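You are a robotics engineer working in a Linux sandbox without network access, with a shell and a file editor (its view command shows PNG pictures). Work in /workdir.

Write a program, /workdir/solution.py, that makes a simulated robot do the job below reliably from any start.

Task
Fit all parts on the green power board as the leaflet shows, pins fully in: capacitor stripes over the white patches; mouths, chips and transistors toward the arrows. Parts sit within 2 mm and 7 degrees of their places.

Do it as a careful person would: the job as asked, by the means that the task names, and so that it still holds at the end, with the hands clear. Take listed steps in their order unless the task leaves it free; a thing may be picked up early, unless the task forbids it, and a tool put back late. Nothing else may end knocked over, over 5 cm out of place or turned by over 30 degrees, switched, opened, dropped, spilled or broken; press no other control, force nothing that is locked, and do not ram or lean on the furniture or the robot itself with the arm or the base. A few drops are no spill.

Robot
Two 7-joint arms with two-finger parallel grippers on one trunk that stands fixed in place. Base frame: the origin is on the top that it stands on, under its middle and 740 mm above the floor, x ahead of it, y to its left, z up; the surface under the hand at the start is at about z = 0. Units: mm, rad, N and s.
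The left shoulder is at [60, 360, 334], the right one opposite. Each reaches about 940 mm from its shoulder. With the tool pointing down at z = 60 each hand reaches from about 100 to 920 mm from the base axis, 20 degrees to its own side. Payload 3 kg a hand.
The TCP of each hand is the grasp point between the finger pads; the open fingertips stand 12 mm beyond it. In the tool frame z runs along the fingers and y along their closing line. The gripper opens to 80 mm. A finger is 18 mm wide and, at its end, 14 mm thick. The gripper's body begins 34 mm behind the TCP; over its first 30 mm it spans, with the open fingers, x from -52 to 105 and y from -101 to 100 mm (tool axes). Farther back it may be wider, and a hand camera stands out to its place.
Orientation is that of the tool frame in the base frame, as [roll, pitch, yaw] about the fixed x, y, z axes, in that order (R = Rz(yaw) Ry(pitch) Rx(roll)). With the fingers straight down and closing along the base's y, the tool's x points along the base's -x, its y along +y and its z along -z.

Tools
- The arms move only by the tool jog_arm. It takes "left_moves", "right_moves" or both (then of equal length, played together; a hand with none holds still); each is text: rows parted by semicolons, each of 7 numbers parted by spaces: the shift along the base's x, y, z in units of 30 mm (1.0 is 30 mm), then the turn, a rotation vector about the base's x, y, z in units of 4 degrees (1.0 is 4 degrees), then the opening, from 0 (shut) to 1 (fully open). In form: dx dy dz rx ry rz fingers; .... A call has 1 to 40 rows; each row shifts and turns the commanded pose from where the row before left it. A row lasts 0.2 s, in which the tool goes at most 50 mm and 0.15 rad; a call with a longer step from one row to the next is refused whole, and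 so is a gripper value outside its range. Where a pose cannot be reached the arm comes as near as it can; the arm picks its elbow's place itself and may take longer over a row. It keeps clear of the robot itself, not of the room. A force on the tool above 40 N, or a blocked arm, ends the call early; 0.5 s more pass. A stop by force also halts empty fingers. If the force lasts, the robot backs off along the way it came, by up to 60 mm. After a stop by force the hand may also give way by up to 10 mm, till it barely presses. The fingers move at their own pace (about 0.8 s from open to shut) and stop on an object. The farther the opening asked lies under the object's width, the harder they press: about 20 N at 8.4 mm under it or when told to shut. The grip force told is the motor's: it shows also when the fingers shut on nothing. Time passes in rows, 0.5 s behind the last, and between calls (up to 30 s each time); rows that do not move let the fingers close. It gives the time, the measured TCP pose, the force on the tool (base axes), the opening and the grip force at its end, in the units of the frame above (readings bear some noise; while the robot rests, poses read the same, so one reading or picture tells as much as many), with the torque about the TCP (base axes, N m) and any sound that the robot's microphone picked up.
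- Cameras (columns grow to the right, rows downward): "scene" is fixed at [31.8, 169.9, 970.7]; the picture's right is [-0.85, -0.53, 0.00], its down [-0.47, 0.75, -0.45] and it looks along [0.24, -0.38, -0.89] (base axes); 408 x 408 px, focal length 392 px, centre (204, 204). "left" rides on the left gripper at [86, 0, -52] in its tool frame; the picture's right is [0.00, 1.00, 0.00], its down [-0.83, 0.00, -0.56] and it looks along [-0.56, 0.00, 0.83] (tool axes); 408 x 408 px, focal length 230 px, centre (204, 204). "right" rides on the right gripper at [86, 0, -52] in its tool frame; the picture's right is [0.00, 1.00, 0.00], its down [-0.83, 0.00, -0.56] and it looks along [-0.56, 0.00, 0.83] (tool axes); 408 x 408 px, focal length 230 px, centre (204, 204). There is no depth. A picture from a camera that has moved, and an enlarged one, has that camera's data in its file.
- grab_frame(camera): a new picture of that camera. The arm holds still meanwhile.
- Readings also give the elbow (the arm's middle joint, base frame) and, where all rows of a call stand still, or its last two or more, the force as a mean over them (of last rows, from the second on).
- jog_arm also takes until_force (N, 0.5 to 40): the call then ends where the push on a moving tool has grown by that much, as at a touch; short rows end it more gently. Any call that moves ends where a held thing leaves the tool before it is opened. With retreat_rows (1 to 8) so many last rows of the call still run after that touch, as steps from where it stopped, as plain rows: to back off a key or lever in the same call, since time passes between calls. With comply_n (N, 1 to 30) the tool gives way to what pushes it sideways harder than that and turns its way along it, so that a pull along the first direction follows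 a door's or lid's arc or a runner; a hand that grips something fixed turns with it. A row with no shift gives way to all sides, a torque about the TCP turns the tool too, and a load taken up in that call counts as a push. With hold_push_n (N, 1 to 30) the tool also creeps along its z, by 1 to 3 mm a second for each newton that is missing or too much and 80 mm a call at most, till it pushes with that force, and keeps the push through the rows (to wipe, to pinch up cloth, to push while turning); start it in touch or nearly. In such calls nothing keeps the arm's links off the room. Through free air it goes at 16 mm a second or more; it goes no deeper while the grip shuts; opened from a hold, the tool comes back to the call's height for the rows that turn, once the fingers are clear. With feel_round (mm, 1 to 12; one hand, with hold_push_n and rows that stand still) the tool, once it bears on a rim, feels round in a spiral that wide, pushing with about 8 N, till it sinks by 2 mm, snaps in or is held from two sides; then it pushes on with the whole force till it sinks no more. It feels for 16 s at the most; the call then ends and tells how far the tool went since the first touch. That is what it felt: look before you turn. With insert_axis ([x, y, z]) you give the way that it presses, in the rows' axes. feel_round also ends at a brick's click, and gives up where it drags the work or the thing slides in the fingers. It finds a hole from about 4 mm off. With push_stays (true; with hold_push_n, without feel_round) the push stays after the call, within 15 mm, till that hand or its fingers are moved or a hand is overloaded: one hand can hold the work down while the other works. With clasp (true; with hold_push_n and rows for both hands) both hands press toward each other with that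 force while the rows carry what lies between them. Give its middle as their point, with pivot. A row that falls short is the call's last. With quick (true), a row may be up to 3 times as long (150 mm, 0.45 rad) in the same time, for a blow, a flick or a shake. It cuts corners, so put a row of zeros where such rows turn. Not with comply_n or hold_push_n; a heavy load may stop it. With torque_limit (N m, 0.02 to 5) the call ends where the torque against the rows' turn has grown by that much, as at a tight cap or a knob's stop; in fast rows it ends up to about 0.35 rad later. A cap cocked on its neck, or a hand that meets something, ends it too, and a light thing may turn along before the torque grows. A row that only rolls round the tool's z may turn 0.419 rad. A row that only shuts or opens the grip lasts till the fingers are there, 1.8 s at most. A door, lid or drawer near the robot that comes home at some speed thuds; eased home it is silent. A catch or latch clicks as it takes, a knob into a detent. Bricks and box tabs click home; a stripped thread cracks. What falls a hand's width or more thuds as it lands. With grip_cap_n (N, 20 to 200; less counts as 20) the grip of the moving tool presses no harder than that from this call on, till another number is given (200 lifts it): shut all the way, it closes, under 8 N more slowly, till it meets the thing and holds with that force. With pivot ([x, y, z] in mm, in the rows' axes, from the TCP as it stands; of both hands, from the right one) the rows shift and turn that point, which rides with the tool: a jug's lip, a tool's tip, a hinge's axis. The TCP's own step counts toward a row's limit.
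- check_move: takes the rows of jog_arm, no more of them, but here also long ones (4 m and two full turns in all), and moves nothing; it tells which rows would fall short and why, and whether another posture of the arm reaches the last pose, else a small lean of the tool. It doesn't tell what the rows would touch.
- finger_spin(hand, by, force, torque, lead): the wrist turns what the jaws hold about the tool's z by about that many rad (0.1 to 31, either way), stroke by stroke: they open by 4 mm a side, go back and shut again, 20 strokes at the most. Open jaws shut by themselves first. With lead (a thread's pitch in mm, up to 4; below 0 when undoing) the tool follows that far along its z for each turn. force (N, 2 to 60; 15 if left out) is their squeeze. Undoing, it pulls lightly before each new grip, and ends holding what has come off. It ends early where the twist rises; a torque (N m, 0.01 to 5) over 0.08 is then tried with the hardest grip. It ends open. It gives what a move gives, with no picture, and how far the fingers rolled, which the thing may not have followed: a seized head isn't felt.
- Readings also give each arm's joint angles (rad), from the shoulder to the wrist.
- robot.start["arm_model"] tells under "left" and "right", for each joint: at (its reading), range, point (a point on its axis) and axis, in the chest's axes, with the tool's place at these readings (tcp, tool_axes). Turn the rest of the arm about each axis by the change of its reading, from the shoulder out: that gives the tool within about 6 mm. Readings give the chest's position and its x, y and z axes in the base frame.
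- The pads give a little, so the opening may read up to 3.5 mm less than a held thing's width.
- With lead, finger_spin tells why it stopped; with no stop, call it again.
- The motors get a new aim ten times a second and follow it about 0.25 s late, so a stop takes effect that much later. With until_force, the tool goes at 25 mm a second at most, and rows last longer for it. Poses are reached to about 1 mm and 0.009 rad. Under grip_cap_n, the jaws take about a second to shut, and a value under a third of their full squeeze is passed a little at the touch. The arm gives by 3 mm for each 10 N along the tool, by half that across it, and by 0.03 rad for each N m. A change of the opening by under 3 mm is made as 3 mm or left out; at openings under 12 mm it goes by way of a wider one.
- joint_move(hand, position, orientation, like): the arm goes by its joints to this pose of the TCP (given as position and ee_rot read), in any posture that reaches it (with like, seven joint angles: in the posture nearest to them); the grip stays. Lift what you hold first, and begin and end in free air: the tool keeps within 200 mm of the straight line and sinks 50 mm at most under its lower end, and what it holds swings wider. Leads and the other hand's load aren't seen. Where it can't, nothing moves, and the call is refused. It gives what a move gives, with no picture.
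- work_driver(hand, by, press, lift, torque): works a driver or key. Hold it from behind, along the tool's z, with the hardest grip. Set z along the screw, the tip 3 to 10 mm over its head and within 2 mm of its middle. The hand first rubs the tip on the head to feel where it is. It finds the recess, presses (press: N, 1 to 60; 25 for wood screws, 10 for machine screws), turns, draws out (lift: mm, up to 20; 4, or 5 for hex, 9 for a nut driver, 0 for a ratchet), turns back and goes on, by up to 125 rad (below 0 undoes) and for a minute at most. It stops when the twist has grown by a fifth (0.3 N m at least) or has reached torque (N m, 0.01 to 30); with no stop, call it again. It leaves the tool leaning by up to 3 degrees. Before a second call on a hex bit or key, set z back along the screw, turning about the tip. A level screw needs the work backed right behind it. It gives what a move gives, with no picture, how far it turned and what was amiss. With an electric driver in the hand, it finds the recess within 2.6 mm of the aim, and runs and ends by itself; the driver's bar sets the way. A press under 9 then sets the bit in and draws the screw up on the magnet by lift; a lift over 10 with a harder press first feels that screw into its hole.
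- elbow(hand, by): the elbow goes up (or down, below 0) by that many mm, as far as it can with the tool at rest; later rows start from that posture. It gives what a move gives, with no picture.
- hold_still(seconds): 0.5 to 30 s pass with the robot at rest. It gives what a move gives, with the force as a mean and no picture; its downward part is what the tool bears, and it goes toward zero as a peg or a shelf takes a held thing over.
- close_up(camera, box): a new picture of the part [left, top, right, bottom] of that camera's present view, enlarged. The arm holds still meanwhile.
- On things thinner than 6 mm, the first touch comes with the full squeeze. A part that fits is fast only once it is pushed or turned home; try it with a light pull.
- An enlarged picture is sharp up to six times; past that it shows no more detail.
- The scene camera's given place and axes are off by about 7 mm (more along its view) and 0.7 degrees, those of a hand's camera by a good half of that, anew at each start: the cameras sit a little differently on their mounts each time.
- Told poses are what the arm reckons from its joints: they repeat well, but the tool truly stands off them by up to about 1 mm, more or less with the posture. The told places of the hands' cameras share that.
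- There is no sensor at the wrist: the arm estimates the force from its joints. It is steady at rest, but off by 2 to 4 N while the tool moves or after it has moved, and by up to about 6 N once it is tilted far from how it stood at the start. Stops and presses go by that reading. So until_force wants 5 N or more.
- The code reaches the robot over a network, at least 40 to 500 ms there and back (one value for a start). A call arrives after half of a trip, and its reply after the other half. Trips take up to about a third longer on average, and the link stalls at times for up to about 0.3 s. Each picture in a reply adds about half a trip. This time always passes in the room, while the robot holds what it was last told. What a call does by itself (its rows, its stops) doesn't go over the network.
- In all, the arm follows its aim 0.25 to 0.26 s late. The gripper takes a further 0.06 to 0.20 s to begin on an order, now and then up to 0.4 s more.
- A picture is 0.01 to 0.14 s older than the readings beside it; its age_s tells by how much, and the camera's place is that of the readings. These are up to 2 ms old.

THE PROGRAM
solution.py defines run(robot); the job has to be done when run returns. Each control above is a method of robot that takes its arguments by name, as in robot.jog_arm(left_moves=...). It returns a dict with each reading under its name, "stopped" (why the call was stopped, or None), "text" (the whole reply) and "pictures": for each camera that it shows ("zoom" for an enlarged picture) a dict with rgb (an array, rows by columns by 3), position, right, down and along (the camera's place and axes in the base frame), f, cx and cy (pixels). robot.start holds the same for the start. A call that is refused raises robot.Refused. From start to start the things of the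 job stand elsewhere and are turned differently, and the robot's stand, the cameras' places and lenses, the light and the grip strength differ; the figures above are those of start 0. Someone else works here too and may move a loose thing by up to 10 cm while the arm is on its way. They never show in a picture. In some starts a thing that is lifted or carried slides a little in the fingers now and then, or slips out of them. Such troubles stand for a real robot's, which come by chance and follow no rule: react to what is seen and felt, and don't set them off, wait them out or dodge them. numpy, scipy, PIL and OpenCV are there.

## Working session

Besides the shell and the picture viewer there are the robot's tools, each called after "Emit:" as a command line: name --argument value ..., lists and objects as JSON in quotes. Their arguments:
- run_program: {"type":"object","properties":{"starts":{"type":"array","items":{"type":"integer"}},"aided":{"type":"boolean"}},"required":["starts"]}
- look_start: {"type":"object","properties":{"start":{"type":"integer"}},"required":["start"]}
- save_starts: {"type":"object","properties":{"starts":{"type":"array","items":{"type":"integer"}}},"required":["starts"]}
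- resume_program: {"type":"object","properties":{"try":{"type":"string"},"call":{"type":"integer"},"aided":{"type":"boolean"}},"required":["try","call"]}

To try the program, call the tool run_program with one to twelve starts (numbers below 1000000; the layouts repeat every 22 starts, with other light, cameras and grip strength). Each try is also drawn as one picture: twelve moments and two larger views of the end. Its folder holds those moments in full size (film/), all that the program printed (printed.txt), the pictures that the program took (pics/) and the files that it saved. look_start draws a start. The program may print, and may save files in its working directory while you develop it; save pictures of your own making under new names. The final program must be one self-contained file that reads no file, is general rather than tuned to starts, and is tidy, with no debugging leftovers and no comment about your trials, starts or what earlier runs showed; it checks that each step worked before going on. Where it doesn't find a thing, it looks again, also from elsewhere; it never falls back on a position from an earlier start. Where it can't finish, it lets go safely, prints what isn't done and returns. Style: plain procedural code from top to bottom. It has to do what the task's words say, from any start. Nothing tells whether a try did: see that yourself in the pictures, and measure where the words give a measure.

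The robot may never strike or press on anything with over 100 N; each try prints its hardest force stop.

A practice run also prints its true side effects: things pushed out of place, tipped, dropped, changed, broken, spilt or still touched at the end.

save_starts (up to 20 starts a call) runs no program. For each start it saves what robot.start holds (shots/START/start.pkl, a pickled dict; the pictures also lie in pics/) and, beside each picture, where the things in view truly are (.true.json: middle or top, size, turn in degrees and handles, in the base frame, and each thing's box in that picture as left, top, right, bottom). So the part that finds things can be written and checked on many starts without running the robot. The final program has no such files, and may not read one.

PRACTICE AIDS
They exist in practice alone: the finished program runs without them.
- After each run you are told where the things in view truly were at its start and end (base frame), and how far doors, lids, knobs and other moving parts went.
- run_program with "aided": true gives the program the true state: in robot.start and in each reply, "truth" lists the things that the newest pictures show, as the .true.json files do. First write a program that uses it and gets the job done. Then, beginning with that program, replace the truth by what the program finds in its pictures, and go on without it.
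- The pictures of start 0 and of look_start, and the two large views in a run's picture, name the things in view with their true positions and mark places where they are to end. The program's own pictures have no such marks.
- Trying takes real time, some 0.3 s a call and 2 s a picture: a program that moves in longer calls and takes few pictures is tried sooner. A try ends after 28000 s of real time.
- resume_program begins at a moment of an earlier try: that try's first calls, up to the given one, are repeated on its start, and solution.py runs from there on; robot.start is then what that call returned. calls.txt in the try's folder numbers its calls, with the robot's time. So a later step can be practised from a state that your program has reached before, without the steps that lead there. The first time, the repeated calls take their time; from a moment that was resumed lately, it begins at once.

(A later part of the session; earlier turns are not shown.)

```bash
cd /workdir && cat src/p8_act.py dev/e3.py dev/dbg.py
```

```text
# ---------------------------------------------------------------- taking a part up

def set_fingers(hand, opening):
    S["opening"][hand] = min(opening, 80)
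    command("jog_arm", **{hand + "_moves": "0 0 0 0 0 0 %.4f" % (S["opening"][hand] / 80)})


def holds(hand, grip):
    """Whether the shut fingers stand about as wide as the part is."""
    if grip.get("rough"):
        return gap(hand) > 5
    return max(grip["width"] - 5, 1.5) < gap(hand) < grip["width"] + 3


def rise(hand, height):
    return follow(hand, [shift(0, 0, height) @ S["aim"][hand]], step=15)


def let_go(hand, spare):
    set_fingers(hand, max(gap(hand) + 2 + spare, 13))
    S["held"][hand] = None


def remember(kind, pose):
    """Notes a loose part as the first of its kind to be looked at, and as a thing in the way."""
    S["seen"].insert(0, dict(kind=kind, pose=pose, score=500, colours=1, edges=1, rival=False))
    footprint = np.zeros(MAP_SIZE, np.float32)
    draw_part(footprint, kind, shift(0, 0, 5) @ pose)
    S["clutter"][footprint > 0] = 1
    map_heights()


def close_in(fits, view, seating, failed):
    """Brings a hand over a part and looks again from there; gives the grip and the part's pose, or None."""
    kind, pose = fits[0]["kind"], fits[0]["pose"]
    views = [dict(view, slack=0.5 * np.eye(3))]
    grip = choose_grip(kind, pose, seating, failed)
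    for _ in range(5):
        if grip is None:
            break
        hand = grip["hand"]
        work_with(hand)
        if not travel(hand, back(pose @ grip["pose"], STANDOFF)):
            failed.append(dict(grip, at=pose @ grip["pose"]))
            grip = choose_grip(kind, pose, seating, failed)
            continue
        set_fingers(hand, grip["opening"])
        views = [views[0], photograph(hand, middle_of(fits[0]), 36)]
        fits = [best_twin(max((refine(kind, fit["pose"], views) for fit in fits), key=merit), views, 5)]
        if not convincing(judge(kind, fits[0]["pose"], views[1:])):
            break
        pose = fits[0]["pose"]
        grip = choose_grip(kind, pose, seating, failed)
        if grip and grip["hand"] == hand and apart(tool(hand), back(pose @ grip["pose"], STANDOFF))[1] < 35:
            return grip, pose
    return None


def pick_up(grip, kind, pose):
    """Closes the hand on a part and lifts it; tells whether the hand holds it."""
    hand, T = grip["hand"], pose @ grip["pose"]
    S["opening"][hand] = min(grip["opening"], 80)
    if not travel(hand, back(T, STANDOFF)):
        return False
    set_fingers(hand, grip["opening"])
    follow(hand, [T], step=5, until_force=12)
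    if apart(tool(hand), T)[0] < 2.5:
        set_fingers(hand, 0)
        if holds(hand, grip):
            S["held"][hand] = kind
            rise(hand, STANDOFF)
            if holds(hand, grip):
                return True
            S["held"][hand] = None
            return False
        set_fingers(hand, grip["opening"])
    follow(hand, [back(T, STANDOFF)], step=15)
    return False


def slide(kind, pose, failed):
    """Presses lightly on a part with the shut fingers and draws it out of a tight spot; gives its new pose."""
    plan = choose_slide(kind, pose, failed)
    if plan is None:
        return pose
    hand, T, way = plan
    work_with(hand)
    set_fingers(hand, 0)
    if not travel(hand, shift(0, 0, STANDOFF) @ T):
        return pose
    follow(hand, [shift(0, 0, 5) @ T], step=10, until_force=10)
    if not follow(hand, [shift(0, 0, -3) @ T], step=1, until_force=5):
        follow(hand, [shift(0, 0, -0.5) @ S["aim"][hand], shift(*way + [0, 0, -0.5]) @ S["aim"][hand]], step=4, until_force=18)
        pose = shift(*(tool(hand)[:2, 3] - T[:2, 3]), 0) @ pose
    rise(hand, STANDOFF)
    return pose


def put_down(grip, kind, seating):
    """Leaves the held part on free ground."""
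    hand = grip["hand"]
    T, pose = rest_spot(hand, kind, grip, seating) or (None, None)
    work_with(hand)
    if T is None or not travel(hand, shift(0, 0, STANDOFF) @ T):
        return False
    follow(hand, [shift(0, 0, 12) @ T], step=12)
    follow(hand, [shift(0, 0, 0.3) @ T], step=2, until_force=7)
    let_go(hand, SPARE)
    follow(hand, [back(S["aim"][hand], STANDOFF)], step=15)
    remember(kind, pose)
    return True


# ---------------------------------------------------------------- the part in the hand

def held_view(holder, camera, kind, grip):
    """A picture of the held part by either hand's camera, in the frame of the tool that holds it."""
    view = photograph(camera, carry(tool(holder) @ inverse(grip["pose"]), MODELS[kind]["middle"]), 33)
    T = inverse(tool(holder))
    return dict(view, camera=T @ view["camera"], blinds=[(T @ B, pack) for B, pack in view["blinds"]],
                slack=T[:3, :3] * (camera != holder))


def measure_held(kind, grip, views):
    """The grip as the pictures show it, or None if they don't show the part in the fingers."""
    guess, trust = inverse(grip["pose"]), (3, 1, 3, 0.1, 0.3, 0.3)
    fit = refine(kind, guess, views, trust=trust)
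    if fit["edges"] < 0.45:
        slips = [shift(x, 0, z + 6) @ turn("y", degrees) @ shift(0, 0, -6) @ guess
                 for x, z in ((0, 0), (5, 0), (-5, 0), (0, 5), (0, -5)) for degrees in (0, -20, 20, -40, 40)]
        slips = sorted((refine(kind, T, views, (3, 2), trust=trust) for T in slips), key=lambda f: -f["score"])
        fit = max(fit, refine(kind, slips[0]["pose"], views, trust=trust), key=lambda f: f["score"])
    fit = best_twin(fit, views, 10, (0,), trust=trust)
    return dict(grip, pose=inverse(fit["pose"])) if convincing(fit) else None


def meet(holder, grip, other_pose):
    """Brings the held part to where the other hand can get to this pose on it, and that hand near."""
    other = OTHER[holder]
    station = meeting({holder: grip["pose"], other: other_pose})
    if station is None:
        return False
    if apart(S["aim"][holder], station @ grip["pose"])[1] > 20 or apart(S["aim"][holder], station @ grip["pose"])[0] > 30:
        work_with(holder)
    return travel(holder, station @ grip["pose"]) and travel(other, back(station @ other_pose, APPROACH), False)


def hand_over(grip, kind, seating):
    """Passes the part to the other hand. Gives the grip of whichever hand holds it then, or None."""
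    giver, taker = grip["hand"], OTHER[grip["hand"]]
    grip = measure_held(kind, grip, [held_view(giver, giver, kind, grip)]) or grip
    for _ in range(3):
        taking = best_taking(grip, seating)
        if not holds(giver, grip) or taking is None or not meet(giver, grip, taking["pose"]):
            break
        S["opening"][taker] = taking["width"] + SPARE
        follow(taker, [back(S["aim"][taker], STANDOFF - APPROACH)], step=20)
        measured = measure_held(kind, grip, [held_view(giver, camera, kind, grip) for camera in HANDS])
        if measured is None:
            break
        grip, taking = measured, best_taking(measured, seating)
        T = taking and tool(giver) @ inverse(grip["pose"]) @ taking["pose"]
        if taking and apart(tool(taker), T)[1] < 25:
            S["opening"][taker] = taking["width"] + SPARE
            follow(taker, [back(T, 25)], step=12)
            follow(taker, [T], step=5, until_force=12)
            if apart(tool(taker), T)[0] < 2.5:
                set_fingers(taker, 0)
                if holds(taker, taking):
                    S["held"][taker] = kind
                    let_go(giver, SPARE - 2)
                    follow(giver, [back(S["aim"][giver], 30), back(S["aim"][giver], APPROACH)], step=20)
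                    return taking if holds(taker, taking) else None
                set_fingers(taker, taking["width"] + SPARE)
        follow(taker, [back(S["aim"][taker], APPROACH)], step=20)
    return grip if holds(giver, grip) else None


def inspect(grip, kind):
    """Shows the held part to the other hand's camera from two sides; gives the true grip, or None."""
    holder, viewer = grip["hand"], OTHER[grip["hand"]]
    foot = inverse(grip["pose"])[2, 3]
    poses = [shift(0, 0, foot + 12) @ turn("x", 180) @ turn("z", side) @ turn("y", -100) @ DOWN @ shift(0, 0, -45)
             for side in range(0, 360, 15)]
    near = inverse(tool(holder)) @ tool(viewer)
    for V in [min(poses, key=lambda V: apart(V, near)[1])] * int(np.linalg.norm(near[:3, 3]) < 200) + poses[6::12] + poses[::12]:
        if meet(holder, grip, grip["pose"] @ V):
            break
    else:
        return None
    S["opening"][viewer] = 60
    follow(viewer, [back(S["aim"][viewer], -APPROACH)], step=30)
    views = [held_view(holder, camera, kind, grip) for camera in (holder, viewer)]
    ends = S["arms"][holder]["range"][6]
    roll = -150 if joints(holder)[6] > ends.mean() else 150
    follow(holder, [S["aim"][holder] @ turn("z", roll * k) for k in (0.5, 1)])
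    views.append(held_view(holder, viewer, kind, grip))
    follow(viewer, [back(S["aim"][viewer], APPROACH)], step=30)
    measured = holds(holder, grip) and measure_held(kind, grip, views)
    return dict(measured, seen=own_fit(kind, measured, views[0])) if measured else None


def own_fit(kind, grip, view):
    """The part's pose in the hand as that hand's camera alone has it."""
    return refine(kind, inverse(grip["pose"]), [view], (2, 1.2, 0.7), trust=(0.5, 0.5, 0.5, 0.02, 0.02, 0.02))


# ---------------------------------------------------------------- setting a part into its place

def sight_place(hand, number, grip):
    """The place's pose as this arm reckons it here, from the rings round its holes."""
    board = S["board of"][hand]
    place = board @ place_pose(number)
    hover = shift(0, 0, HOVER) @ place @ grip["pose"]
    aside = (place[:3, 3] - (hover @ S["mount"][hand])[:3, 3]) * [1, 1, 0]
    free = [n for n in range(len(PLACES)) if n not in S["fitted"]]
    expected = carry(board, holes(free))
    expected = expected[np.linalg.norm(expected - place[:3, 3], axis=1) < 45]
    for share in (0.9, 0.6, 0.3, 0):
        T = shift(*aside * share + [0, 0, 12]) @ hover
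        row = project(dict(S["lens"][hand], camera=T @ S["mount"][hand]), place[:3, 3])[1]
        if (row > 35 and hand_is_clear(hand, T, 6) or share == 0) and effort(hand, [T]) is not None and travel(hand, T):
            rings = find_rings(photograph(hand, place[:3, 3], 42), place[:3, 3], 50)
            i, j = pair_up(expected, rings, 3.5, 0.7)
            if len(i):
                return shift(*(rings[j] - expected[i]).mean(0)) @ place
    return place


def settle(hand, T):
    """Moves to a pose and takes out what the joints' play leaves over."""
    follow(hand, [T], step=12)
    for _ in range(2):
        error = (T[:3, 3] - tool(hand)[:3, 3]) * [1, 1, 0]
        if np.linalg.norm(error) > 0.25:
            follow(hand, [shift(*0.8 * error) @ S["aim"][hand]])


def peck(hand, seat):
    """Lowers the part till it touches, at spot after spot, until its pins go in; tells whether they did."""
    offsets = [(0, 0), *arc(0.9, step=60, end=300), *arc(1.7, start=15, step=30)]
    for x, y in offsets:
        T = shift(x, y, 0) @ seat
        follow(hand, [placed(T, [*S["aim"][hand][:2, 3], T[2, 3] + PIN_LENGTH + 2])])
        settle(hand, shift(0, 0, PIN_LENGTH + 2) @ T)
        for force in (6, 9):
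            follow(hand, [placed(T, [*S["aim"][hand][:2, 3], T[2, 3] - 2.5])], step=1, until_force=force)
            height = tool(hand)[2, 3] - seat[2, 3]
            if height < 1 or PIN_LENGTH - 1.5 < height < PIN_LENGTH + 0.5:
                break
        if height < 2:
            return True
    return False


def set_in(grip, kind, number):
    """Takes the held part to its place and lowers it in; tells whether it went in."""
    hand = grip["hand"]
    work_with(hand)
    seat = sight_place(hand, number, grip) @ grip["pose"]
    if not travel(hand, shift(0, 0, HOVER) @ seat) or not holds(hand, grip):
        return False
    now = own_fit(kind, grip, held_view(hand, hand, kind, grip))
    moved, turned = apart(grip["seen"]["pose"], now["pose"])
    if moved > 0.8 or turned > 2.5 or now["edges"] < 0.6 * grip["seen"]["edges"]:
        return False
    if follow(hand, [shift(0, 0, 14) @ seat], step=8, until_force=12) and peck(hand, seat):
        let_go(hand, RELEASE - 1)
        rise(hand, HOVER + 6)
        return True
    follow(hand, [placed(seat, [*S["aim"][hand][:2, 3], seat[2, 3] + HOVER])], step=12)
    return False


def sits(number, view):
    """Whether a picture shows the part fully down in its place and the right way round."""
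    kind, place = PLACES[number][0], S["board of"][view["hand"]] @ place_pose(number)
    others = [(S["board of"][view["hand"]] @ place_pose(n), MODELS[PLACES[n][0]]["pack"]) for n in S["fitted"] if n != number]
    view = dict(view, blinds=view["blinds"] + [(T, pack) for T, pack in others if apart(T, place)[0] < 75])
    fit = refine(kind, place, [view], trust=(0.15, 0.15, 3, 0.03, 0.03, 0.03))
    turned = judge(kind, fit["pose"] @ turn("z", 180), [view])
    moved, tilted = apart(fit["pose"], place)
    return convincing(fit) and moved < 2 and tilted < 6 and turned["score"] < fit["score"] + 10


def fit_part(number):
    """Finds a part for this place and fits it, starting over where a step goes wrong."""
    kind, failed, slides = PLACES[number][0], [], []
    seating = seating_grips(number)
    for _ in range(10 if seating else 0):
        found = locate(kind)
        if found is None:
            return False
        fits, view = found
        pose = fits[0]["pose"]
        if choose_grip(kind, pose, seating, failed) is None:
            remember(kind, slide(kind, pose, slides))
            slides.append(pose)
            continue
        grip, pose = close_in(fits, view, seating, failed) or (None, pose)
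        if grip is None or not pick_up(grip, kind, pose):
            failed += [dict(grip, at=pose @ grip["pose"])] if grip else []
            remember(kind, pose)
            continue
        failed, use = [], grip["use"]
        if use == "hand over":
            grip = hand_over(grip, kind, seating)
        for _ in range(3 if use != "move" else 0):
            if grip is None or grip.get("use") == "hand over":
                break
            measured = inspect(grip, kind)
            if measured is None or seat_effort(grip["hand"], number, measured) is None:
                grip = measured or grip
                break
            grip = measured
            if set_in(grip, kind, number):
                S["fitted"].append(number)
                map_heights()
                place = S["board"] @ place_pose(number)
                if sits(number, photograph(grip["hand"], carry(place, MODELS[kind]["middle"]), 36)):
                    return True
                return None
        if grip and holds(grip["hand"], grip):
            if not put_down(grip, kind, seating):
                return False
        else:
            S["held"] = {hand: None for hand in HANDS}
            remember(kind, pose)
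    return False


def prepare(robot):
    """Finds the board, learns the cameras' mounts and looks over the bench."""
    S.update({"robot": robot, "reading": robot.start, "working": "right", "fitted": [], "seen": [], "board of": {}})
    S.update(held={hand: None for hand in HANDS}, aim={hand: tool(hand) for hand in HANDS},
             opening={hand: gap(hand) for hand in HANDS})
    read_arm_model()
    read_mounts()
    choose_parks(430, -370)
    for hand in HANDS:
        park(hand)
    if not find_board():
        return False
    choose_parks(430, max(S["board"][1, 3] - 400, -740))
    map_furniture()
    map_heights()
    if not all(calibrate(hand) for hand in HANDS[::-1]):
        return False
    S["board"] = S["board of"]["right"]
    map_furniture()
    map_heights()
    survey(list(SHAPES), SURVEY)
    return True
SILK=np.array([1.,1,1])
def run(robot):
    try:
        print(prepare(robot))
        for f in S['seen']:
            if not f['rival']: log('seen',_say(f))
        res=[]
        for n in NUMBERS:
            try: res.append(fit_part(n))
            except Exception: log(_tb.format_exc()); print(_tb.format_exc()[-600:]); break
            if any(S['held'].values()): break
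        print(res)
        for h in HANDS: park(h)
    finally:
        _dump()
NUMBERS=[0,1,4,8,12,17]

import time as _t, pickle as _pk, collections as _co, traceback as _tb
np.set_printoptions(precision=2,suppress=True,linewidth=160)
_T=_co.defaultdict(lambda:[0,0.]); _LOG=open('log.txt','w'); _PICS=[]; _EV=[]; _D=[0]
def log(*a): print('%4d %5.0f'%(S.get('calls',0),S['reading']['t']),'  '*_D[0],*a,file=_LOG,flush=True)
_command=command
def command(name,**k):
    t=_t.time()
    try: r=_command(name,**k); S['calls']=S.get('calls',0)+1
    except S['robot'].Refused as e:
        log('REFUSED',name,k.get('hand'),np.round(k.get('position',0)),np.round(k.get('orientation',0),2),np.round(k.get('like',0),2),str(e)[:60]); _EV.append(('refused',k,{h:joints(h) for h in HANDS})); raise
    finally: _T[name][0]+=1; _T[name][1]+=_t.time()-t
    if r.get('truth') is not None: S['truth']=r['truth']
    if r.get('stopped') and 'as much as was asked' not in r['stopped']: log('STOP',name,r['stopped'][:130]); print('STOP',S['calls'],r['stopped'][:100])
    import re
    m=re.search(r'[^.\n]*(thud|sound|click|crack)[^.\n]*',r.get('text',''))
    if m: log('SOUND',m.group(0)[:120])
    return r
_photograph=photograph
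def photograph(hand,target,radius):
    v=_photograph(hand,target,radius); v['n']=len(_PICS)
    d={k:x for k,x in v.items() if k not in('bare','pads')}
    _PICS.append(dict(d,rgb=v['rgb'].astype(np.uint8),truth=S.get('truth'),target=np.array(target),tag=S.get('tag'),call=S['calls'],joints={h:joints(h) for h in HANDS},tools={h:tool(h) for h in HANDS},gaps={h:gap(h) for h in HANDS})); return v
def _slim(x):
    if isinstance(x,dict): return {k:_slim(v) for k,v in x.items() if k not in('rgb','bare','pads')}
    if isinstance(x,(list,tuple)): return [_slim(v) for v in x[:6]]
    return x
def _say(x):
    if isinstance(x,dict) and 'score' in x and 'pins' in x: return '<%s %s t%.0f s%.0f c%.2f e%.2f p%.2f>'%(x['kind'][:9],middle_of(x).round(1),angle(x['pose'][:3,2],[0,0,1]),x['score'],x['colours'],x['edges'],x['pins'])
    if isinstance(x,dict) and 'width' in x: return '{%s %s w%.1f%s c%.2f %s sl%.0f cl%.0f}'%(x.get('hand'),x.get('use','B')+'R'*bool(x.get('rough')),x['width'],'+%.0f'%(x['opening']-x['width']) if 'opening' in x else '',x['cost'],x['pose'][:3,3].round(1),angle(x['pose'][:3,2],[0,0,-1]),np.degrees(np.arctan2(-x['pose'][0,1],x['pose'][1,1])))
    if isinstance(x,dict) and 'camera' in x: return 'pic%d'%x['n']
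    if isinstance(x,np.ndarray): return str((x[:3,3] if x.shape==(4,4) else x).round(1))
    if isinstance(x,(list,tuple)): return '['+' '.join(_say(v) for v in x[:3])+']' if len(x)<5 and not(x and isinstance(x[0],dict) and 'score' in x[0]) else '[%d %s]'%(len(x),_say(x[0]))
    return str(x)
def _wrap(name,args=(),tag=False,only=None):
    f=globals()[name]
    def g(*a,**k):
        old=S.get('tag'); t=_t.process_time(); c=S.get('calls',0)
        if tag: S['tag']=name
        _D[0]+=1
        try: r=f(*a,**k)
        finally: _D[0]-=1; S['tag']=old
        if only is None or only(r):
            log(name,*[_say(a[i]) for i in args],'->',_say(r),'gaps %.1f %.1f'%(gap('left'),gap('right')) if tag else '','cpu%.0f'%(_t.process_time()-t) if _t.process_time()-t>3 else '')
            _EV.append((name,_slim(a),_slim(r),c,S.get('calls',0),list(S['fitted'])))
        return r
    globals()[name]=g
for _n,_a in (('survey',()),('scan',(0,)),('examine',(0,)),('close_in',()),('pick_up',(0,)),('slide',(0,1)),('put_down',()),('hand_over',()),('inspect',()),('set_in',(2,)),('sight_place',()),('peck',()),('sits',(0,1)),('fit_part',(0,)),('calibrate',(0,))): _wrap(_n,_a,True)
for _n,_a in (('choose_grip',()),('measure_held',(1,2)),('own_fit',(2,)),('convincing',(0,)),('choose_slide',()),('seating_grips',(0,))): _wrap(_n,_a)
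for _n,_a in (('travel',(0,1)),('meet',(0,)),('meeting',()),('holds',(0,1)),('rest_spot',())): _wrap(_n,_a,only=lambda r:r is None or r is False or r is np.False_)
_follow=follow
def follow(hand,poses,step=42.,**o):
    r=_follow(hand,poses,step,**o)
    if S.get('tag') in('peck','slide') or not r: log('follow',hand,r,o,'off',difference(poses[-1],tool(hand))[:3].round(2),'at',tool(hand)[:3,3].round(2),'F',S['reading'][hand+'_wrist_force'])
    return r
def _dump():
    print('times',{k:(v[0],round(v[1])) for k,v in _T.items()},'sim',S['reading']['t'],'cpu',round(_t.process_time()))
    _pk.dump(dict(pics=_PICS,ev=_EV,S={k:v for k,v in S.items() if k in('board','board of','mount','balance','arms','lens','park','parked joints')}),open('dump.pkl','wb'))
```

```bash
cd /workdir && cat src/p4_cam.py src/p5_fit.py
```

```text
# ---------------------------------------------------------------- pictures

def read_mounts():
    """Where the cameras sit on the hands, as told; calibrate() corrects this."""
    S["mount"], S["lens"], S["balance"] = {}, {}, {}
    for hand in HANDS:
        picture = S["robot"].start["pictures"][hand]
        camera = shift(*picture["position"])
        axes = np.array([picture["right"], picture["down"], picture["along"]]).T
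        camera[:3, :3] = Rotation.from_matrix(axes).as_matrix()
        S["mount"][hand] = inverse(tool(hand)) @ camera
        S["lens"][hand] = dict(f=picture["f"], centre=np.array([picture["cx"], picture["cy"]]),
                               size=picture["rgb"].shape[0])
        S["balance"][hand] = np.ones(3)


def project(view, points):
    """Pixel positions (pixel middles are whole numbers) of points."""
    p = carry(inverse(view["camera"]), points)
    return view["centre"] + view["f"] * p[..., :2] / np.maximum(p[..., 2:], 1)


def on_level(view, pixels, z):
    """Where the rays through these pixels meet a level plane."""
    flat = (np.asarray(pixels, float) - view["centre"]) / view["f"]
    rays = np.concatenate([flat, np.ones_like(flat[..., :1])], -1) @ view["camera"][:3, :3].T
    return view["camera"][:3, 3] + rays * (z - view["camera"][2, 3]) / rays[..., 2:]


def photograph(hand, target, radius):
    """An enlarged picture of all within a radius of a point, by the hand's camera as it stands."""
    lens = dict(S["lens"][hand], camera=tool(hand) @ S["mount"][hand])
    depth = carry(inverse(lens["camera"]), target)[2]
    half = np.clip(lens["f"] * radius / depth, lens["size"] / 12, lens["size"] / 2)
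    middle = np.clip(project(lens, target), half, lens["size"] - half)
    box = [int(round(x)) for x in (*(middle - half), *(middle + half))]
    picture = command("close_up", camera=hand, box=box)["pictures"]["zoom"]
    rgb = np.clip(picture["rgb"] * S["balance"][hand], 0, 255).astype(np.float32)
    blinds = [(tool(h), finger_pack(round(gap(h)))) for h in HANDS if apart(tool(h), shift(*target))[0] < 150]
    return mark_bench(dict(rgb=rgb, camera=lens["camera"], f=picture["f"], hand=hand, tool=tool(hand),
                           centre=np.array([picture["cx"], picture["cy"]]) - 0.5,
                           blinds=blinds + ([(S["board"], CARRIER)] if "board" in S else [])))


def finger_pack(opening):
    return packed([block("black", b[0:2], b[2:4], b[4:6])[1] for b in finger_boxes(opening, opening) + [-0.6, 0.6] * 3])


def sample(image, pixels, border=cv2.BORDER_REPLICATE):
    pixels = pixels.astype(np.float32)
    return cv2.remap(image, pixels[..., 0], pixels[..., 1], cv2.INTER_LINEAR, borderMode=border)


def viewpoints(hand, target, distance, elevations):
    """Tool poses from which the hand's camera sees a point, the easiest to get to first."""
    found = []
    shoulder = S["arms"][hand]["point"][0]
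    outward = np.degrees(np.arctan2(target[1] - shoulder[1], target[0] - shoulder[0]))
    for rank, elevation in enumerate(elevations):
        for heading, lean in itertools.product(range(-150, 181, 30), (20, 8) if elevation > 80 else (0,)):
            facing = turn("z", outward + heading)
            eye = target + distance * carry(facing @ turn("y", elevation), [-1, 0, 0])
            T = facing @ turn("y", lean) @ DOWN
            T = placed(T, eye - T[:3, :3] @ S["mount"][hand][:3, 3])
            if not hand_is_clear(hand, T, 20):
                continue
            if "heights" in S and headroom(np.linspace(target, eye, 12)[3:], 0) < 0:
                continue
            q = posture(hand, T)
            if q is not None and arm_is_clear(hand, q, S["parked joints"][OTHER[hand]]):
                cost = strain(hand, q) + 0.2 * np.abs(q - joints(hand)).max() + abs(heading) / 400 + (20 - lean) / 50
                found.append((cost + rank, T))
    return sorted(found, key=lambda item: item[0])


def look(target, distance, radius, elevations=(90, 70), hands=HANDS):
    """Takes a camera over a point and returns its picture, or None if neither gets there."""
    options = [(cost + 0.5 * (hand != S["working"]), hand, T) for hand in hands if not S["held"][hand]
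               for cost, T in viewpoints(hand, np.asarray(target, float), distance, elevations)[:3]]
    for _, hand, T in sorted(options, key=lambda item: item[0]):
        work_with(hand)
        if travel(hand, T):
            return photograph(hand, target, radius)
    return None


def work_with(hand):
    park(OTHER[hand])
    S["working"] = hand


# ---------------------------------------------------------------- finding the board

def holes(numbers):
    """The holes of these places that show as light rings, in the board's frame."""
    pins = [carry(place_pose(n), [*pin, 0]) for n in numbers for pin in PINS[PLACES[n][0]]
            if not (PLACES[n][0] in ("small capacitor", "large capacitor") and pin[1] < 0)]
    return np.array(pins)


def find_rings(view, middle, radius):
    """The solder rings that a picture shows on the board's level, around a point."""
    steps = np.arange(-radius, radius, 0.25)
    x, y = np.meshgrid(middle[0] + steps, middle[1] + steps, indexing="ij")
    flat = sample(view["rgb"][..., 0], project(view, np.stack([x, y, np.full_like(x, BOARD_TOP)], -1)))
    r = np.hypot(*np.mgrid[-14:15, -14:15]) / 4
    ring = cv2.GaussianBlur(((r > 1.1) & (r < 2.3)).astype(np.float32), (0, 0), 1.4)
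    match = cv2.matchTemplate(flat, ring, cv2.TM_CCOEFF_NORMED)
    strong = (match > 0.62) & (cv2.matchTemplate(flat, ring, cv2.TM_CCOEFF) > 1000) & (match == grown(match, 10))
    found = []
    for i, j in np.argwhere(strong[1:-1, 1:-1]) + 1:
        fine = [(a - c) / (2 * (a - 2 * b + c) - 1e-9) for a, b, c in (match[i - 1:i + 2, j], match[i, j - 1:j + 2])]
        found.append([x[i + 14, 0] + fine[0] / 4, y[0, j + 14] + fine[1] / 4, BOARD_TOP])
    return np.array(found).reshape(-1, 3)


def pair_up(expected, rings, reach, tolerance=1.2):
    """Indices of the holes and rings that agree, after the common shift on which most of them do."""
    offsets = rings[None, :, :2] - expected[:, None, :2]
    i, j = np.nonzero(np.linalg.norm(offsets, axis=2) < reach)
    if not len(i):
        return i, j
    near = np.linalg.norm(offsets[i, j][:, None] - offsets[i, j], axis=2) < tolerance
    best = near[np.argmax(near.sum(1) - np.linalg.norm(offsets[i, j], axis=1) / (2 * reach))]
    return i[best], j[best]


def board_from_rings(rings, guess, reach):
    """The board's pose that explains the most rings, and their number."""
    pattern = holes(range(len(PLACES)))
    poses = [guess @ turn("z", flip + degrees) for flip in (0, 180) for degrees in np.arange(-4, 4.1, 1)]
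    i, j = max((pair_up(carry(T, pattern), rings, reach, 1.5) for T in poses), key=lambda pairs: len(pairs[0]))
    if len(i) < 3:
        return guess, 0
    a, b = (p[:, 0] + 1j * p[:, 1] for p in (pattern[i], rings[j]))
    spin = np.angle(np.vdot(a - a.mean(), b - b.mean()))
    middle = b.mean() - np.exp(1j * spin) * a.mean()
    return shift(middle.real, middle.imag, 0) @ turn("z", np.degrees(spin)), len(i)


def green_plates(view):
    """Rough poses of the green patches in a picture, those of the board's size first."""
    r, g, b = np.moveaxis(cv2.GaussianBlur(view["rgb"], (0, 0), 1), 2, 0)
    green = cv2.morphologyEx(((g > 1.2 * r) & (g > 1.12 * b)).astype(np.uint8), cv2.MORPH_CLOSE, np.ones((5, 5)))
    plates = []
    for outline in cv2.findContours(green, cv2.RETR_EXTERNAL, cv2.CHAIN_APPROX_NONE)[0]:
        middle, (length, width), degrees = cv2.minAreaRect(
            on_level(view, outline[:, 0], BOARD_TOP)[:, :2].astype(np.float32))
        if length < width:
            length, width, degrees = width, length, degrees + 90
        misfit = abs(length - 244) + abs(width - 141)
        if misfit < 90:
            plates.append((misfit, shift(*middle, 0) @ turn("z", degrees)))
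    return [T for _, T in sorted(plates, key=lambda plate: plate[0])]


def find_board():
    for x, y in ((310, -130), (310, 100), (310, -350), (450, -130), (310, 350)):
        view = look([x, y, 0], 440, 440)
        for guess in green_plates(view)[:2] if view else []:
            middle = guess[:3, 3] + [0, 0, BOARD_TOP]
            rings = find_rings(photograph(view["hand"], middle, 145), middle, 150)
            board, count = board_from_rings(rings, guess, 25)
            if count >= 15:
                S["board"] = board
                return True
    return False


def calibrate(hand):
    """Finds the camera's true mount and colour cast, and the board as this arm reckons it."""
    work_with(hand)
    shoulder = S["arms"][hand]["point"][0]
    spots = carry(S["board"], list(itertools.product(range(-60, 61, 20), (-15, 0, 15), [BOARD_TOP])))
    spot = min(spots, key=lambda p: abs(np.linalg.norm((p - shoulder)[:2]) - 480))
    outward = np.degrees(np.arctan2(*(spot - shoulder)[1::-1]))
    stand = carry(placed(turn("z", outward), spot), [np.clip(400 - np.linalg.norm((spot - shoulder)[:2]), 0, 55), 0, 0])
    pattern, sightings, whites = holes(range(len(PLACES))), [], []
    patches = carry(S["board"], [(x, -10, BOARD_TOP) for x in (-56, -53, -50, -18, -15, -12)])
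    for heading, lean, height in ((0, 25, 135), (-110, 0, 110), (0, 0, 110), (110, 0, 110), (55, 0, 130), (-55, 0, 130)):
        T = placed(turn("z", outward + heading) @ turn("y", lean) @ DOWN, stand + [0, 0, height])
        if len(sightings) == 4 or not travel(hand, T):
            continue
        view = photograph(hand, spot, 95)
        rings = find_rings(view, spot, 130)
        i, j = pair_up(carry(S["board"], pattern), rings, 16, 2.5)
        if len(i) >= 10:
            sightings.append((view, pattern[i], project(view, rings[j])))
            moved = (rings[j] - carry(S["board"], pattern[i])).mean(0)
            whites += list(sample(view["rgb"], project(view, patches + moved)[None], cv2.BORDER_CONSTANT)[0])
    if len(sightings) < 3:
        return False

    def misfit(x):
        board, mount = S["board"] @ twist([0, 0, x[3] / 100], x[:3]), S["mount"][hand] @ twist(x[7:10] / 100, x[4:7])
        errors = [x[2:3], x[4:7] * 0.02, x[7:10] * 0.15, x[10:] * 0.6]
        for (view, points, pixels), wobble in zip(sightings, x[10:].reshape(-1, 6)):
            camera = view["tool"] @ twist(wobble[3:] / 400, wobble[:3]) @ mount
            errors.append((project(dict(view, camera=camera), carry(board, points)) - pixels).ravel() * 170 / view["f"])
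        return np.concatenate(errors)

    x = least_squares(misfit, np.zeros(10 + 6 * len(sightings)), loss="soft_l1", f_scale=0.2).x
    S["mount"][hand] = S["mount"][hand] @ twist(x[7:10] / 100, x[4:7])
    S["board of"][hand] = S["board"] @ twist([0, 0, x[3] / 100], [x[0], x[1], 0])
    whites = np.array([w for w in whites if w.min() > 90 and w.max() < 250]).reshape(-1, 3)
    if len(whites):
        white = np.median(whites / whites.mean(1, keepdims=True), axis=0)
        S["balance"][hand] = np.clip(SILK / SILK.mean() / white, 0.8, 1.25)
    return True

# ---------------------------------------------------------------- fitting a model to pictures

ON_BENCH = (4, 4, 0.5, 0.05, 0.05, 0.3)  # how far a first guess of a loose part's pose is trusted


def likeness(rgb, paint):
    """How well colours agree with a paint (a name, or an array of numbers): 0 to 1."""
    number = PAINT_NAMES.index(paint) if isinstance(paint, str) else paint
    hue, pale, deep, width, dark, bright = np.moveaxis(PAINT_TABLE[number], -1, 0)
    r, g, b = np.moveaxis(rgb, -1, 0)
    value = np.maximum(np.maximum(r, g), b)
    x, y = r - (g + b) / 2, (g - b) * 0.866
    cos, sin = np.cos(np.radians(hue)), np.sin(np.radians(hue))
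    along, across = x * cos + y * sin, np.abs(y * cos - x * sin)
    off = np.maximum(np.maximum(pale * value - along, along - deep * value), 0) ** 2
    off += np.maximum(across - width * value, 0) ** 2
    off = off / (1.5 + 0.035 * value) ** 2 + np.maximum(np.maximum(dark - value, value - bright), 0) ** 2 / 150
    return np.exp(-off / 2)


def mark_bench(view):
    """Adds to a view where it shows the foam pads, and how much each pixel looks like bare mat or foam."""
    rgb = cv2.GaussianBlur(view["rgb"], (0, 0), 0.8)
    mat, foam = likeness(rgb, "mat"), likeness(rgb, "foam")
    dimmest = 0.75 * np.median(rgb[mat > 0.5, 2]) if (mat > 0.5).mean() > 0.1 else 70
    count, labels, stats, _ = cv2.connectedComponentsWithStats(
        cv2.morphologyEx(((foam > 0.5) & (rgb[..., 0] > dimmest)).astype(np.uint8), cv2.MORPH_OPEN, disc(3)))
    view["pads"] = np.zeros(mat.shape, np.uint8)
    for label in range(1, count):
        if stats[label, 4] > 300 * (view["f"] / view["camera"][2, 3]) ** 2:
            cv2.fillConvexPoly(view["pads"], cv2.convexHull(cv2.findNonZero((labels == label).astype(np.uint8))), 1)
    if view["pads"].any():
        foam *= (rgb[..., 0] > 0.5 * np.median(rgb[view["pads"] > 0, 0])) * cv2.dilate(view["pads"], disc(3))
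        mat = np.maximum(mat, foam)
    view["bare"] = mat
    return view


def disc(radius):
    return cv2.getStructuringElement(cv2.MORPH_ELLIPSE, (2 * int(round(radius)) + 1,) * 2)


def gain(rgb, bare, paint):
    """What it counts for a pose that it puts this paint on these colours."""
    return likeness(rgb, paint) * (1.5 - bare) - 0.5 - 0.3 * bare


def in_sight(model, pose, view, points):
    """Which points of a part a picture shows: neither the part itself nor a blind is in the way."""
    eye = carry(inverse(pose), view["camera"][:3, 3])
    pixels = project(view, carry(pose, points))
    seen = (pixels > 3).all(1) & (pixels < len(view["rgb"]) - 4).all(1) & (first_hit(model["pack"], eye, points)[1] < 0.4)
    for T, pack in view["blinds"]:
        seen &= first_hit(pack, carry(inverse(T), view["camera"][:3, 3]), carry(inverse(T) @ pose, points))[1] < 0
    return seen


def profiles(pose, view, points, along, reach):
    """The colours on short lines across edges: their directions in space, steps in mm, and colours."""
    points, along = carry(pose, points), along @ pose[:3, :3].T
    rays = points - view["camera"][:3, 3]
    across = unit(np.cross(along, rays))
    step = max(0.15, 0.7 * np.linalg.norm(rays, axis=1).mean() / view["f"])
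    steps = np.arange(-int(reach / step) - 8, int(reach / step) + 9) * step
    lines = points[:, None] + steps[:, None] * across[:, None]
    colours = sum(sample(view["rgb"], project(view, lines + k * along[:, None])) for k in (-0.45, 0, 0.45)) / 3
    return points, across, steps, colours


def best_peaks(steps, strength, evidence, reach):
    """On each line the place of the likeliest peak, and its evidence."""
    before, at, after = strength[:, :-2], strength[:, 1:-1], strength[:, 2:]
    evidence = evidence[:, 1:-1] * (at >= before) * (at > after)
    rows, k = np.arange(len(at)), (evidence * np.exp(-0.5 * (steps[1:-1] / reach * 1.5) ** 2)).argmax(1)
    before, at, after = before[rows, k], at[rows, k], after[rows, k]
    fine = np.clip((after - before) / np.maximum(2 * (2 * at - before - after), 1e-6), -0.5, 0.5)
    return steps[k + 1] + fine * (steps[1] - steps[0]), evidence[rows, k]


def measure_edges(model, pose, view, reach):
    """Points on the visible edges, directions across them, how far off they show, and the evidence."""
    eye, edges = carry(inverse(pose), view["camera"][:3, 3]), model["edges"]
    toward = unit(eye - edges[:, :3])
    one, two = (edges[:, 6:9] * toward).sum(1), (edges[:, 9:12] * toward).sum(1)
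    sharp = (edges[:, 6:9] * edges[:, 9:12]).sum(1) < 0.75
    useful = ((one > 0) != (two > 0)) | (sharp & (np.minimum(one, two) > 0.12))
    edges = edges[useful & (np.abs((edges[:, 3:6] * toward).sum(1)) < 0.9)]
    edges = edges[in_sight(model, pose, view, edges[:, :3])]
    if not len(edges):
        return np.zeros((0, 8))
    points, across, steps, colours = profiles(pose, view, edges[:, :3], edges[:, 3:6], reach)
    colours = (colours[:, :-1] + colours[:, 1:]) / 2
    jump = np.linalg.norm(colours[:, 5:-3] - colours[:, 3:-5], axis=2)
    sides = [(colours[:, 1:-7] + colours[:, 2:-6]) / 2, (colours[:, 6:-2] + colours[:, 7:-1]) / 2]
    solids = [first_hit(model["pack"], eye, edges[:, :3] + k * across @ pose[:3, :3])[0] for k in (-0.45, 0.45)]
    paints = [model["paints"][np.where(a < 0, b, a)][:, None] for a, b in (solids, solids[::-1])]
    evidence = jump / (jump + 5 + 0.06 * np.maximum(*sides).max(2))
    for side, solid, paint in zip(sides, solids, paints):
        like = likeness(side, paint)
        evidence *= np.where(solid[:, None] < 0, 1 - 0.7 * like, 0.12 + 0.88 * like)
    off, evidence = best_peaks((steps[4:-5] + steps[5:-4]) / 2, jump, evidence, reach)
    return np.c_[points, across, off, evidence][np.maximum(*solids) >= 0]


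def measure_pins(model, pose, view, reach):
    """The same for the pins, which show as thin lines that differ from both their sides."""
    pins = model["pins"][in_sight(model, pose, view, model["pins"])]
    if not len(pins):
        return np.zeros((0, 8))
    points, across, steps, colours = profiles(pose, view, pins, np.tile([0, 0, 1.0], (len(pins), 1)), reach + 1)
    wide, half = min(7, int(round(1.0 / (steps[1] - steps[0])))), max(1, int(0.46 / (steps[1] - steps[0])))
    at = np.arange(7, len(steps) - 7)
    ridge = np.mean([np.minimum(*(np.linalg.norm(colours[:, at + k] - colours[:, at + side], axis=2)
                                  for side in (-wide, wide))) for k in range(-half, half + 1)], axis=0)
    off, evidence = best_peaks(steps[at], ridge, ridge ** 2 / (ridge ** 2 + 25 ** 2), reach)
    return np.c_[points, across, off, evidence]


def shifted(view, wobble):
    """The view with its camera moved by its share of the error between the arms' reckonings."""
    return dict(view, camera=shift(*(view.get("slack", np.zeros((3, 3))) @ wobble)) @ view["camera"])


def refine(kind, pose, views, reaches=(3, 2, 1.2, 0.7), wobble=(0, 0, 0), trust=(4, 4, 4, 0.3, 0.3, 0.3), prior=None):
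    """Moves a pose till the part's edges and pins lie on those of the pictures."""
    model, wobble = MODELS[kind], np.array(wobble, float)
    prior = (pose if prior is None else prior) @ shift(*model["middle"])
    firm = np.r_[1 / np.array(trust), 1, 1, 1] ** 2
    for reach in reaches:
        middle, rows = carry(pose, model["middle"]), []
        for view in views:
            for measure, weight in ((measure_edges, 1), (measure_pins, 2)):
                m = measure(model, pose, shifted(view, wobble), reach)
                rows.append(np.c_[m[:, 3:6], np.cross(m[:, :3] - middle, m[:, 3:6]),
                                  -m[:, 3:6] @ view.get("slack", np.zeros((3, 3))), m[:, 6], weight * m[:, 7]])
        rows = np.vstack(rows)
        J, off, evidence = rows[:, :9], rows[:, 9], rows[:, 10]
        pull, x = np.r_[difference(pose @ shift(*model["middle"]), prior), -wobble], np.zeros(9)
        for scale in reach * np.array([1, 0.6, 0.4, 0.3]):
            w = 4 * evidence / (1 + ((off - J @ x) / scale) ** 2) ** 2
            x = np.linalg.solve(J.T * w @ J + np.diag(firm), J.T @ (w * off) + firm * pull)
        pose = twist(x[3:6], middle + x[:3]) @ shift(*-middle) @ pose
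        wobble = wobble + x[6:]
    return judge(kind, pose, views, wobble)


def judge(kind, pose, views, wobble=np.zeros(3)):
    """How well a pose explains the pictures: a sum, and the shares of colours, edges and pins that agree."""
    model, colours, edges, pins = MODELS[kind], [], [], []
    for view in views:
        view, skin = shifted(view, wobble), model["skin"]
        facing = (unit(carry(inverse(pose), view["camera"][:3, 3]) - skin[:, :3]) * skin[:, 3:6]).sum(1)
        skin, facing = skin[facing > 0.1], facing[facing > 0.1]
        seen = in_sight(model, pose, view, skin[:, :3])
        if seen.any():
            pixels = project(view, carry(pose, skin[seen, :3]))[None]
            gains = gain(sample(view["rgb"], pixels), sample(view["bare"], pixels), skin[seen, 7].astype(int))[0]
            colours.append(np.c_[gains, (skin[:, 6] * facing)[seen]])
        for found, measure in ((edges, measure_edges), (pins, measure_pins)):
            m = measure(model, pose, view, 0.6)
            found.append(m[:, 7] * np.exp(-0.5 * (m[:, 6] / 0.35) ** 2))
    colours, edges, pins = np.vstack(colours + [[0, 1]]), np.concatenate(edges), np.concatenate(pins)
    return dict(kind=kind, pose=pose, wobble=wobble, colours=np.average(colours[:, 0], weights=colours[:, 1]),
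                edges=edges.sum() / max(len(edges), 1), pins=pins.sum() / max(len(pins), 1),
                score=0.3 * colours[:, 0] @ colours[:, 1] + (edges - 0.2).sum() + 4 * (pins - 0.3).sum())


def attitudes(tilts, step):
    """Orientations of a part: a group with all headings for each side that may be up."""
    return [[turn("z", heading) @ turn("x", tilt) @ turn("z", roll) for heading in range(0, 360, 15)] for tilt in tilts
            for roll in (range(0, 360, step) if 0 < tilt < 180 else [0])]


RESTING = attitudes((0, 90, 180), 90)
LEANING = attitudes((20, 45, 70, 115, 150), 45)


def match_templates(kind, view, spot, reach, groups):
    """For each group of orientations the one, and the place near the spot, that suits a picture best."""
    model, cell, half = MODELS[kind], 1.4, 22
    eye = view["camera"][:3, 3]
    depth, ahead = np.linalg.norm(spot - eye), unit(spot - eye)
    right = unit(np.cross(view["camera"][:3, 1], ahead))
    axes = np.array([right, np.cross(ahead, right), ahead])
    steps = np.arange(-int(reach / cell) - half, int(reach / cell) + half + 1) * cell
    plane = spot + np.stack(np.meshgrid(steps, steps), -1) @ axes[:2]
    pixels = project(view, plane)
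    rgb = sample(cv2.GaussianBlur(view["rgb"], (0, 0), 0.25 * cell * view["f"] / depth), pixels)
    inside = ((pixels > 0) & (pixels < len(view["rgb"]))).all(2)
    gains = {paint: (gain(rgb, sample(view["bare"], pixels), paint) * inside).astype(np.float32) for paint in set(model["paints"])}
    found = []
    for group in groups:
        tries = []
        for T in group:
            R = axes @ T[:3, :3]
            skin = model["skin"][model["skin"][:, 3:6] @ R[2] < 0.1]
            p = (skin[:, :3] - model["middle"] - 0.4 * skin[:, 3:6]) @ R.T
            order = np.argsort(-p[:, 2])
            cells = np.rint(p[order, :2] / (1 + p[order, 2:] / depth) / cell).astype(int) + half
            template = np.full((2 * half + 1,) * 2, -1)
            template[cells[:, 1], cells[:, 0]] = skin[order, 7]
            total = sum(cv2.matchTemplate(G, (template == paint).astype(np.float32), cv2.TM_CCORR) for paint, G in gains.items())
            _, best, _, (i, j) = cv2.minMaxLoc(total)
            tries.append((best, placed(T, plane[j + half, i + half]) @ shift(*-model["middle"])))
        found.append(max(tries, key=lambda item: item[0]))
    return sorted(found, key=lambda item: -item[0])


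def set_down(kind, pose, eye):
    """The pose moved along the line of sight till the part rests on the bench."""
    model = MODELS[kind]
    for _ in range(2):
        body, tips, middle = (carry(pose, p) for p in (model["skin"][::5, :3], model["tips"], model["middle"]))
        level = BOARD_TOP if 0 < S["furniture"][map_cells(middle)] < 30 else 0
        under = np.maximum(FOAM_TOP * (S["foam"][map_cells(body)] > 0), level)
        sink = min(np.percentile(body[:, 2] - under, 2), tips[:, 2].min() - level)
        pose = shift(*(middle - eye) * sink / (eye - middle)[2]) @ pose
    return pose


def rests(fit):
    """Whether a pose is one in which the part stays by itself on a level top."""
    up = fit["pose"][2, :3]
    return np.abs(up).max() > 0.98 or fit["kind"] in ROUND and abs(up[2]) < 0.15


def merit(fit):
    return fit["score"] * (1 if rests(fit) else 0.85)


def twins(kind, pose, flips):
    """The poses in which a part would have much the same outline."""
    middle = shift(*MODELS[kind]["middle"])
    rolls = range(0, 360, 20) if kind in ROUND else (0, 180)
    return [pose @ middle @ turn("x", flip) @ turn("z", roll) @ inverse(middle) for flip in flips for roll in rolls]


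def best_twin(fit, views, doubt=0, flips=(0, 180), **options):
    """The fit turned the way round that explains the pictures best, if that is better by more than the doubt."""
    kind = fit["kind"]
    fits = sorted((judge(kind, T, views, fit["wobble"]) for T in twins(kind, fit["pose"], flips)), key=lambda f: -f["score"])
    fits = [refine(kind, f["pose"], views, (1.5, 1, 0.7), f["wobble"], **options) for f in fits[:4]]
    return max(fits + [fit], key=lambda f: f["score"] - doubt * (apart(f["pose"], fit["pose"])[1] > 90))


def recognise(kind, view, spot, reach):
    """The likeliest fits of a loose part near a spot to one picture from above, the best first."""
    eye, fits = view["camera"][:3, 3], []
    for groups, count in ((RESTING, 4), (LEANING, 8)):
        rough = match_templates(kind, view, spot, reach, groups)[:count]
        some = [refine(kind, set_down(kind, T, eye), [view], trust=ON_BENCH) for _, T in rough]
        fits += [best_twin(f, [view], trust=ON_BENCH) for f in sorted(some, key=lambda f: -f["score"])[:2]]
    return sorted(fits, key=merit, reverse=True)
```

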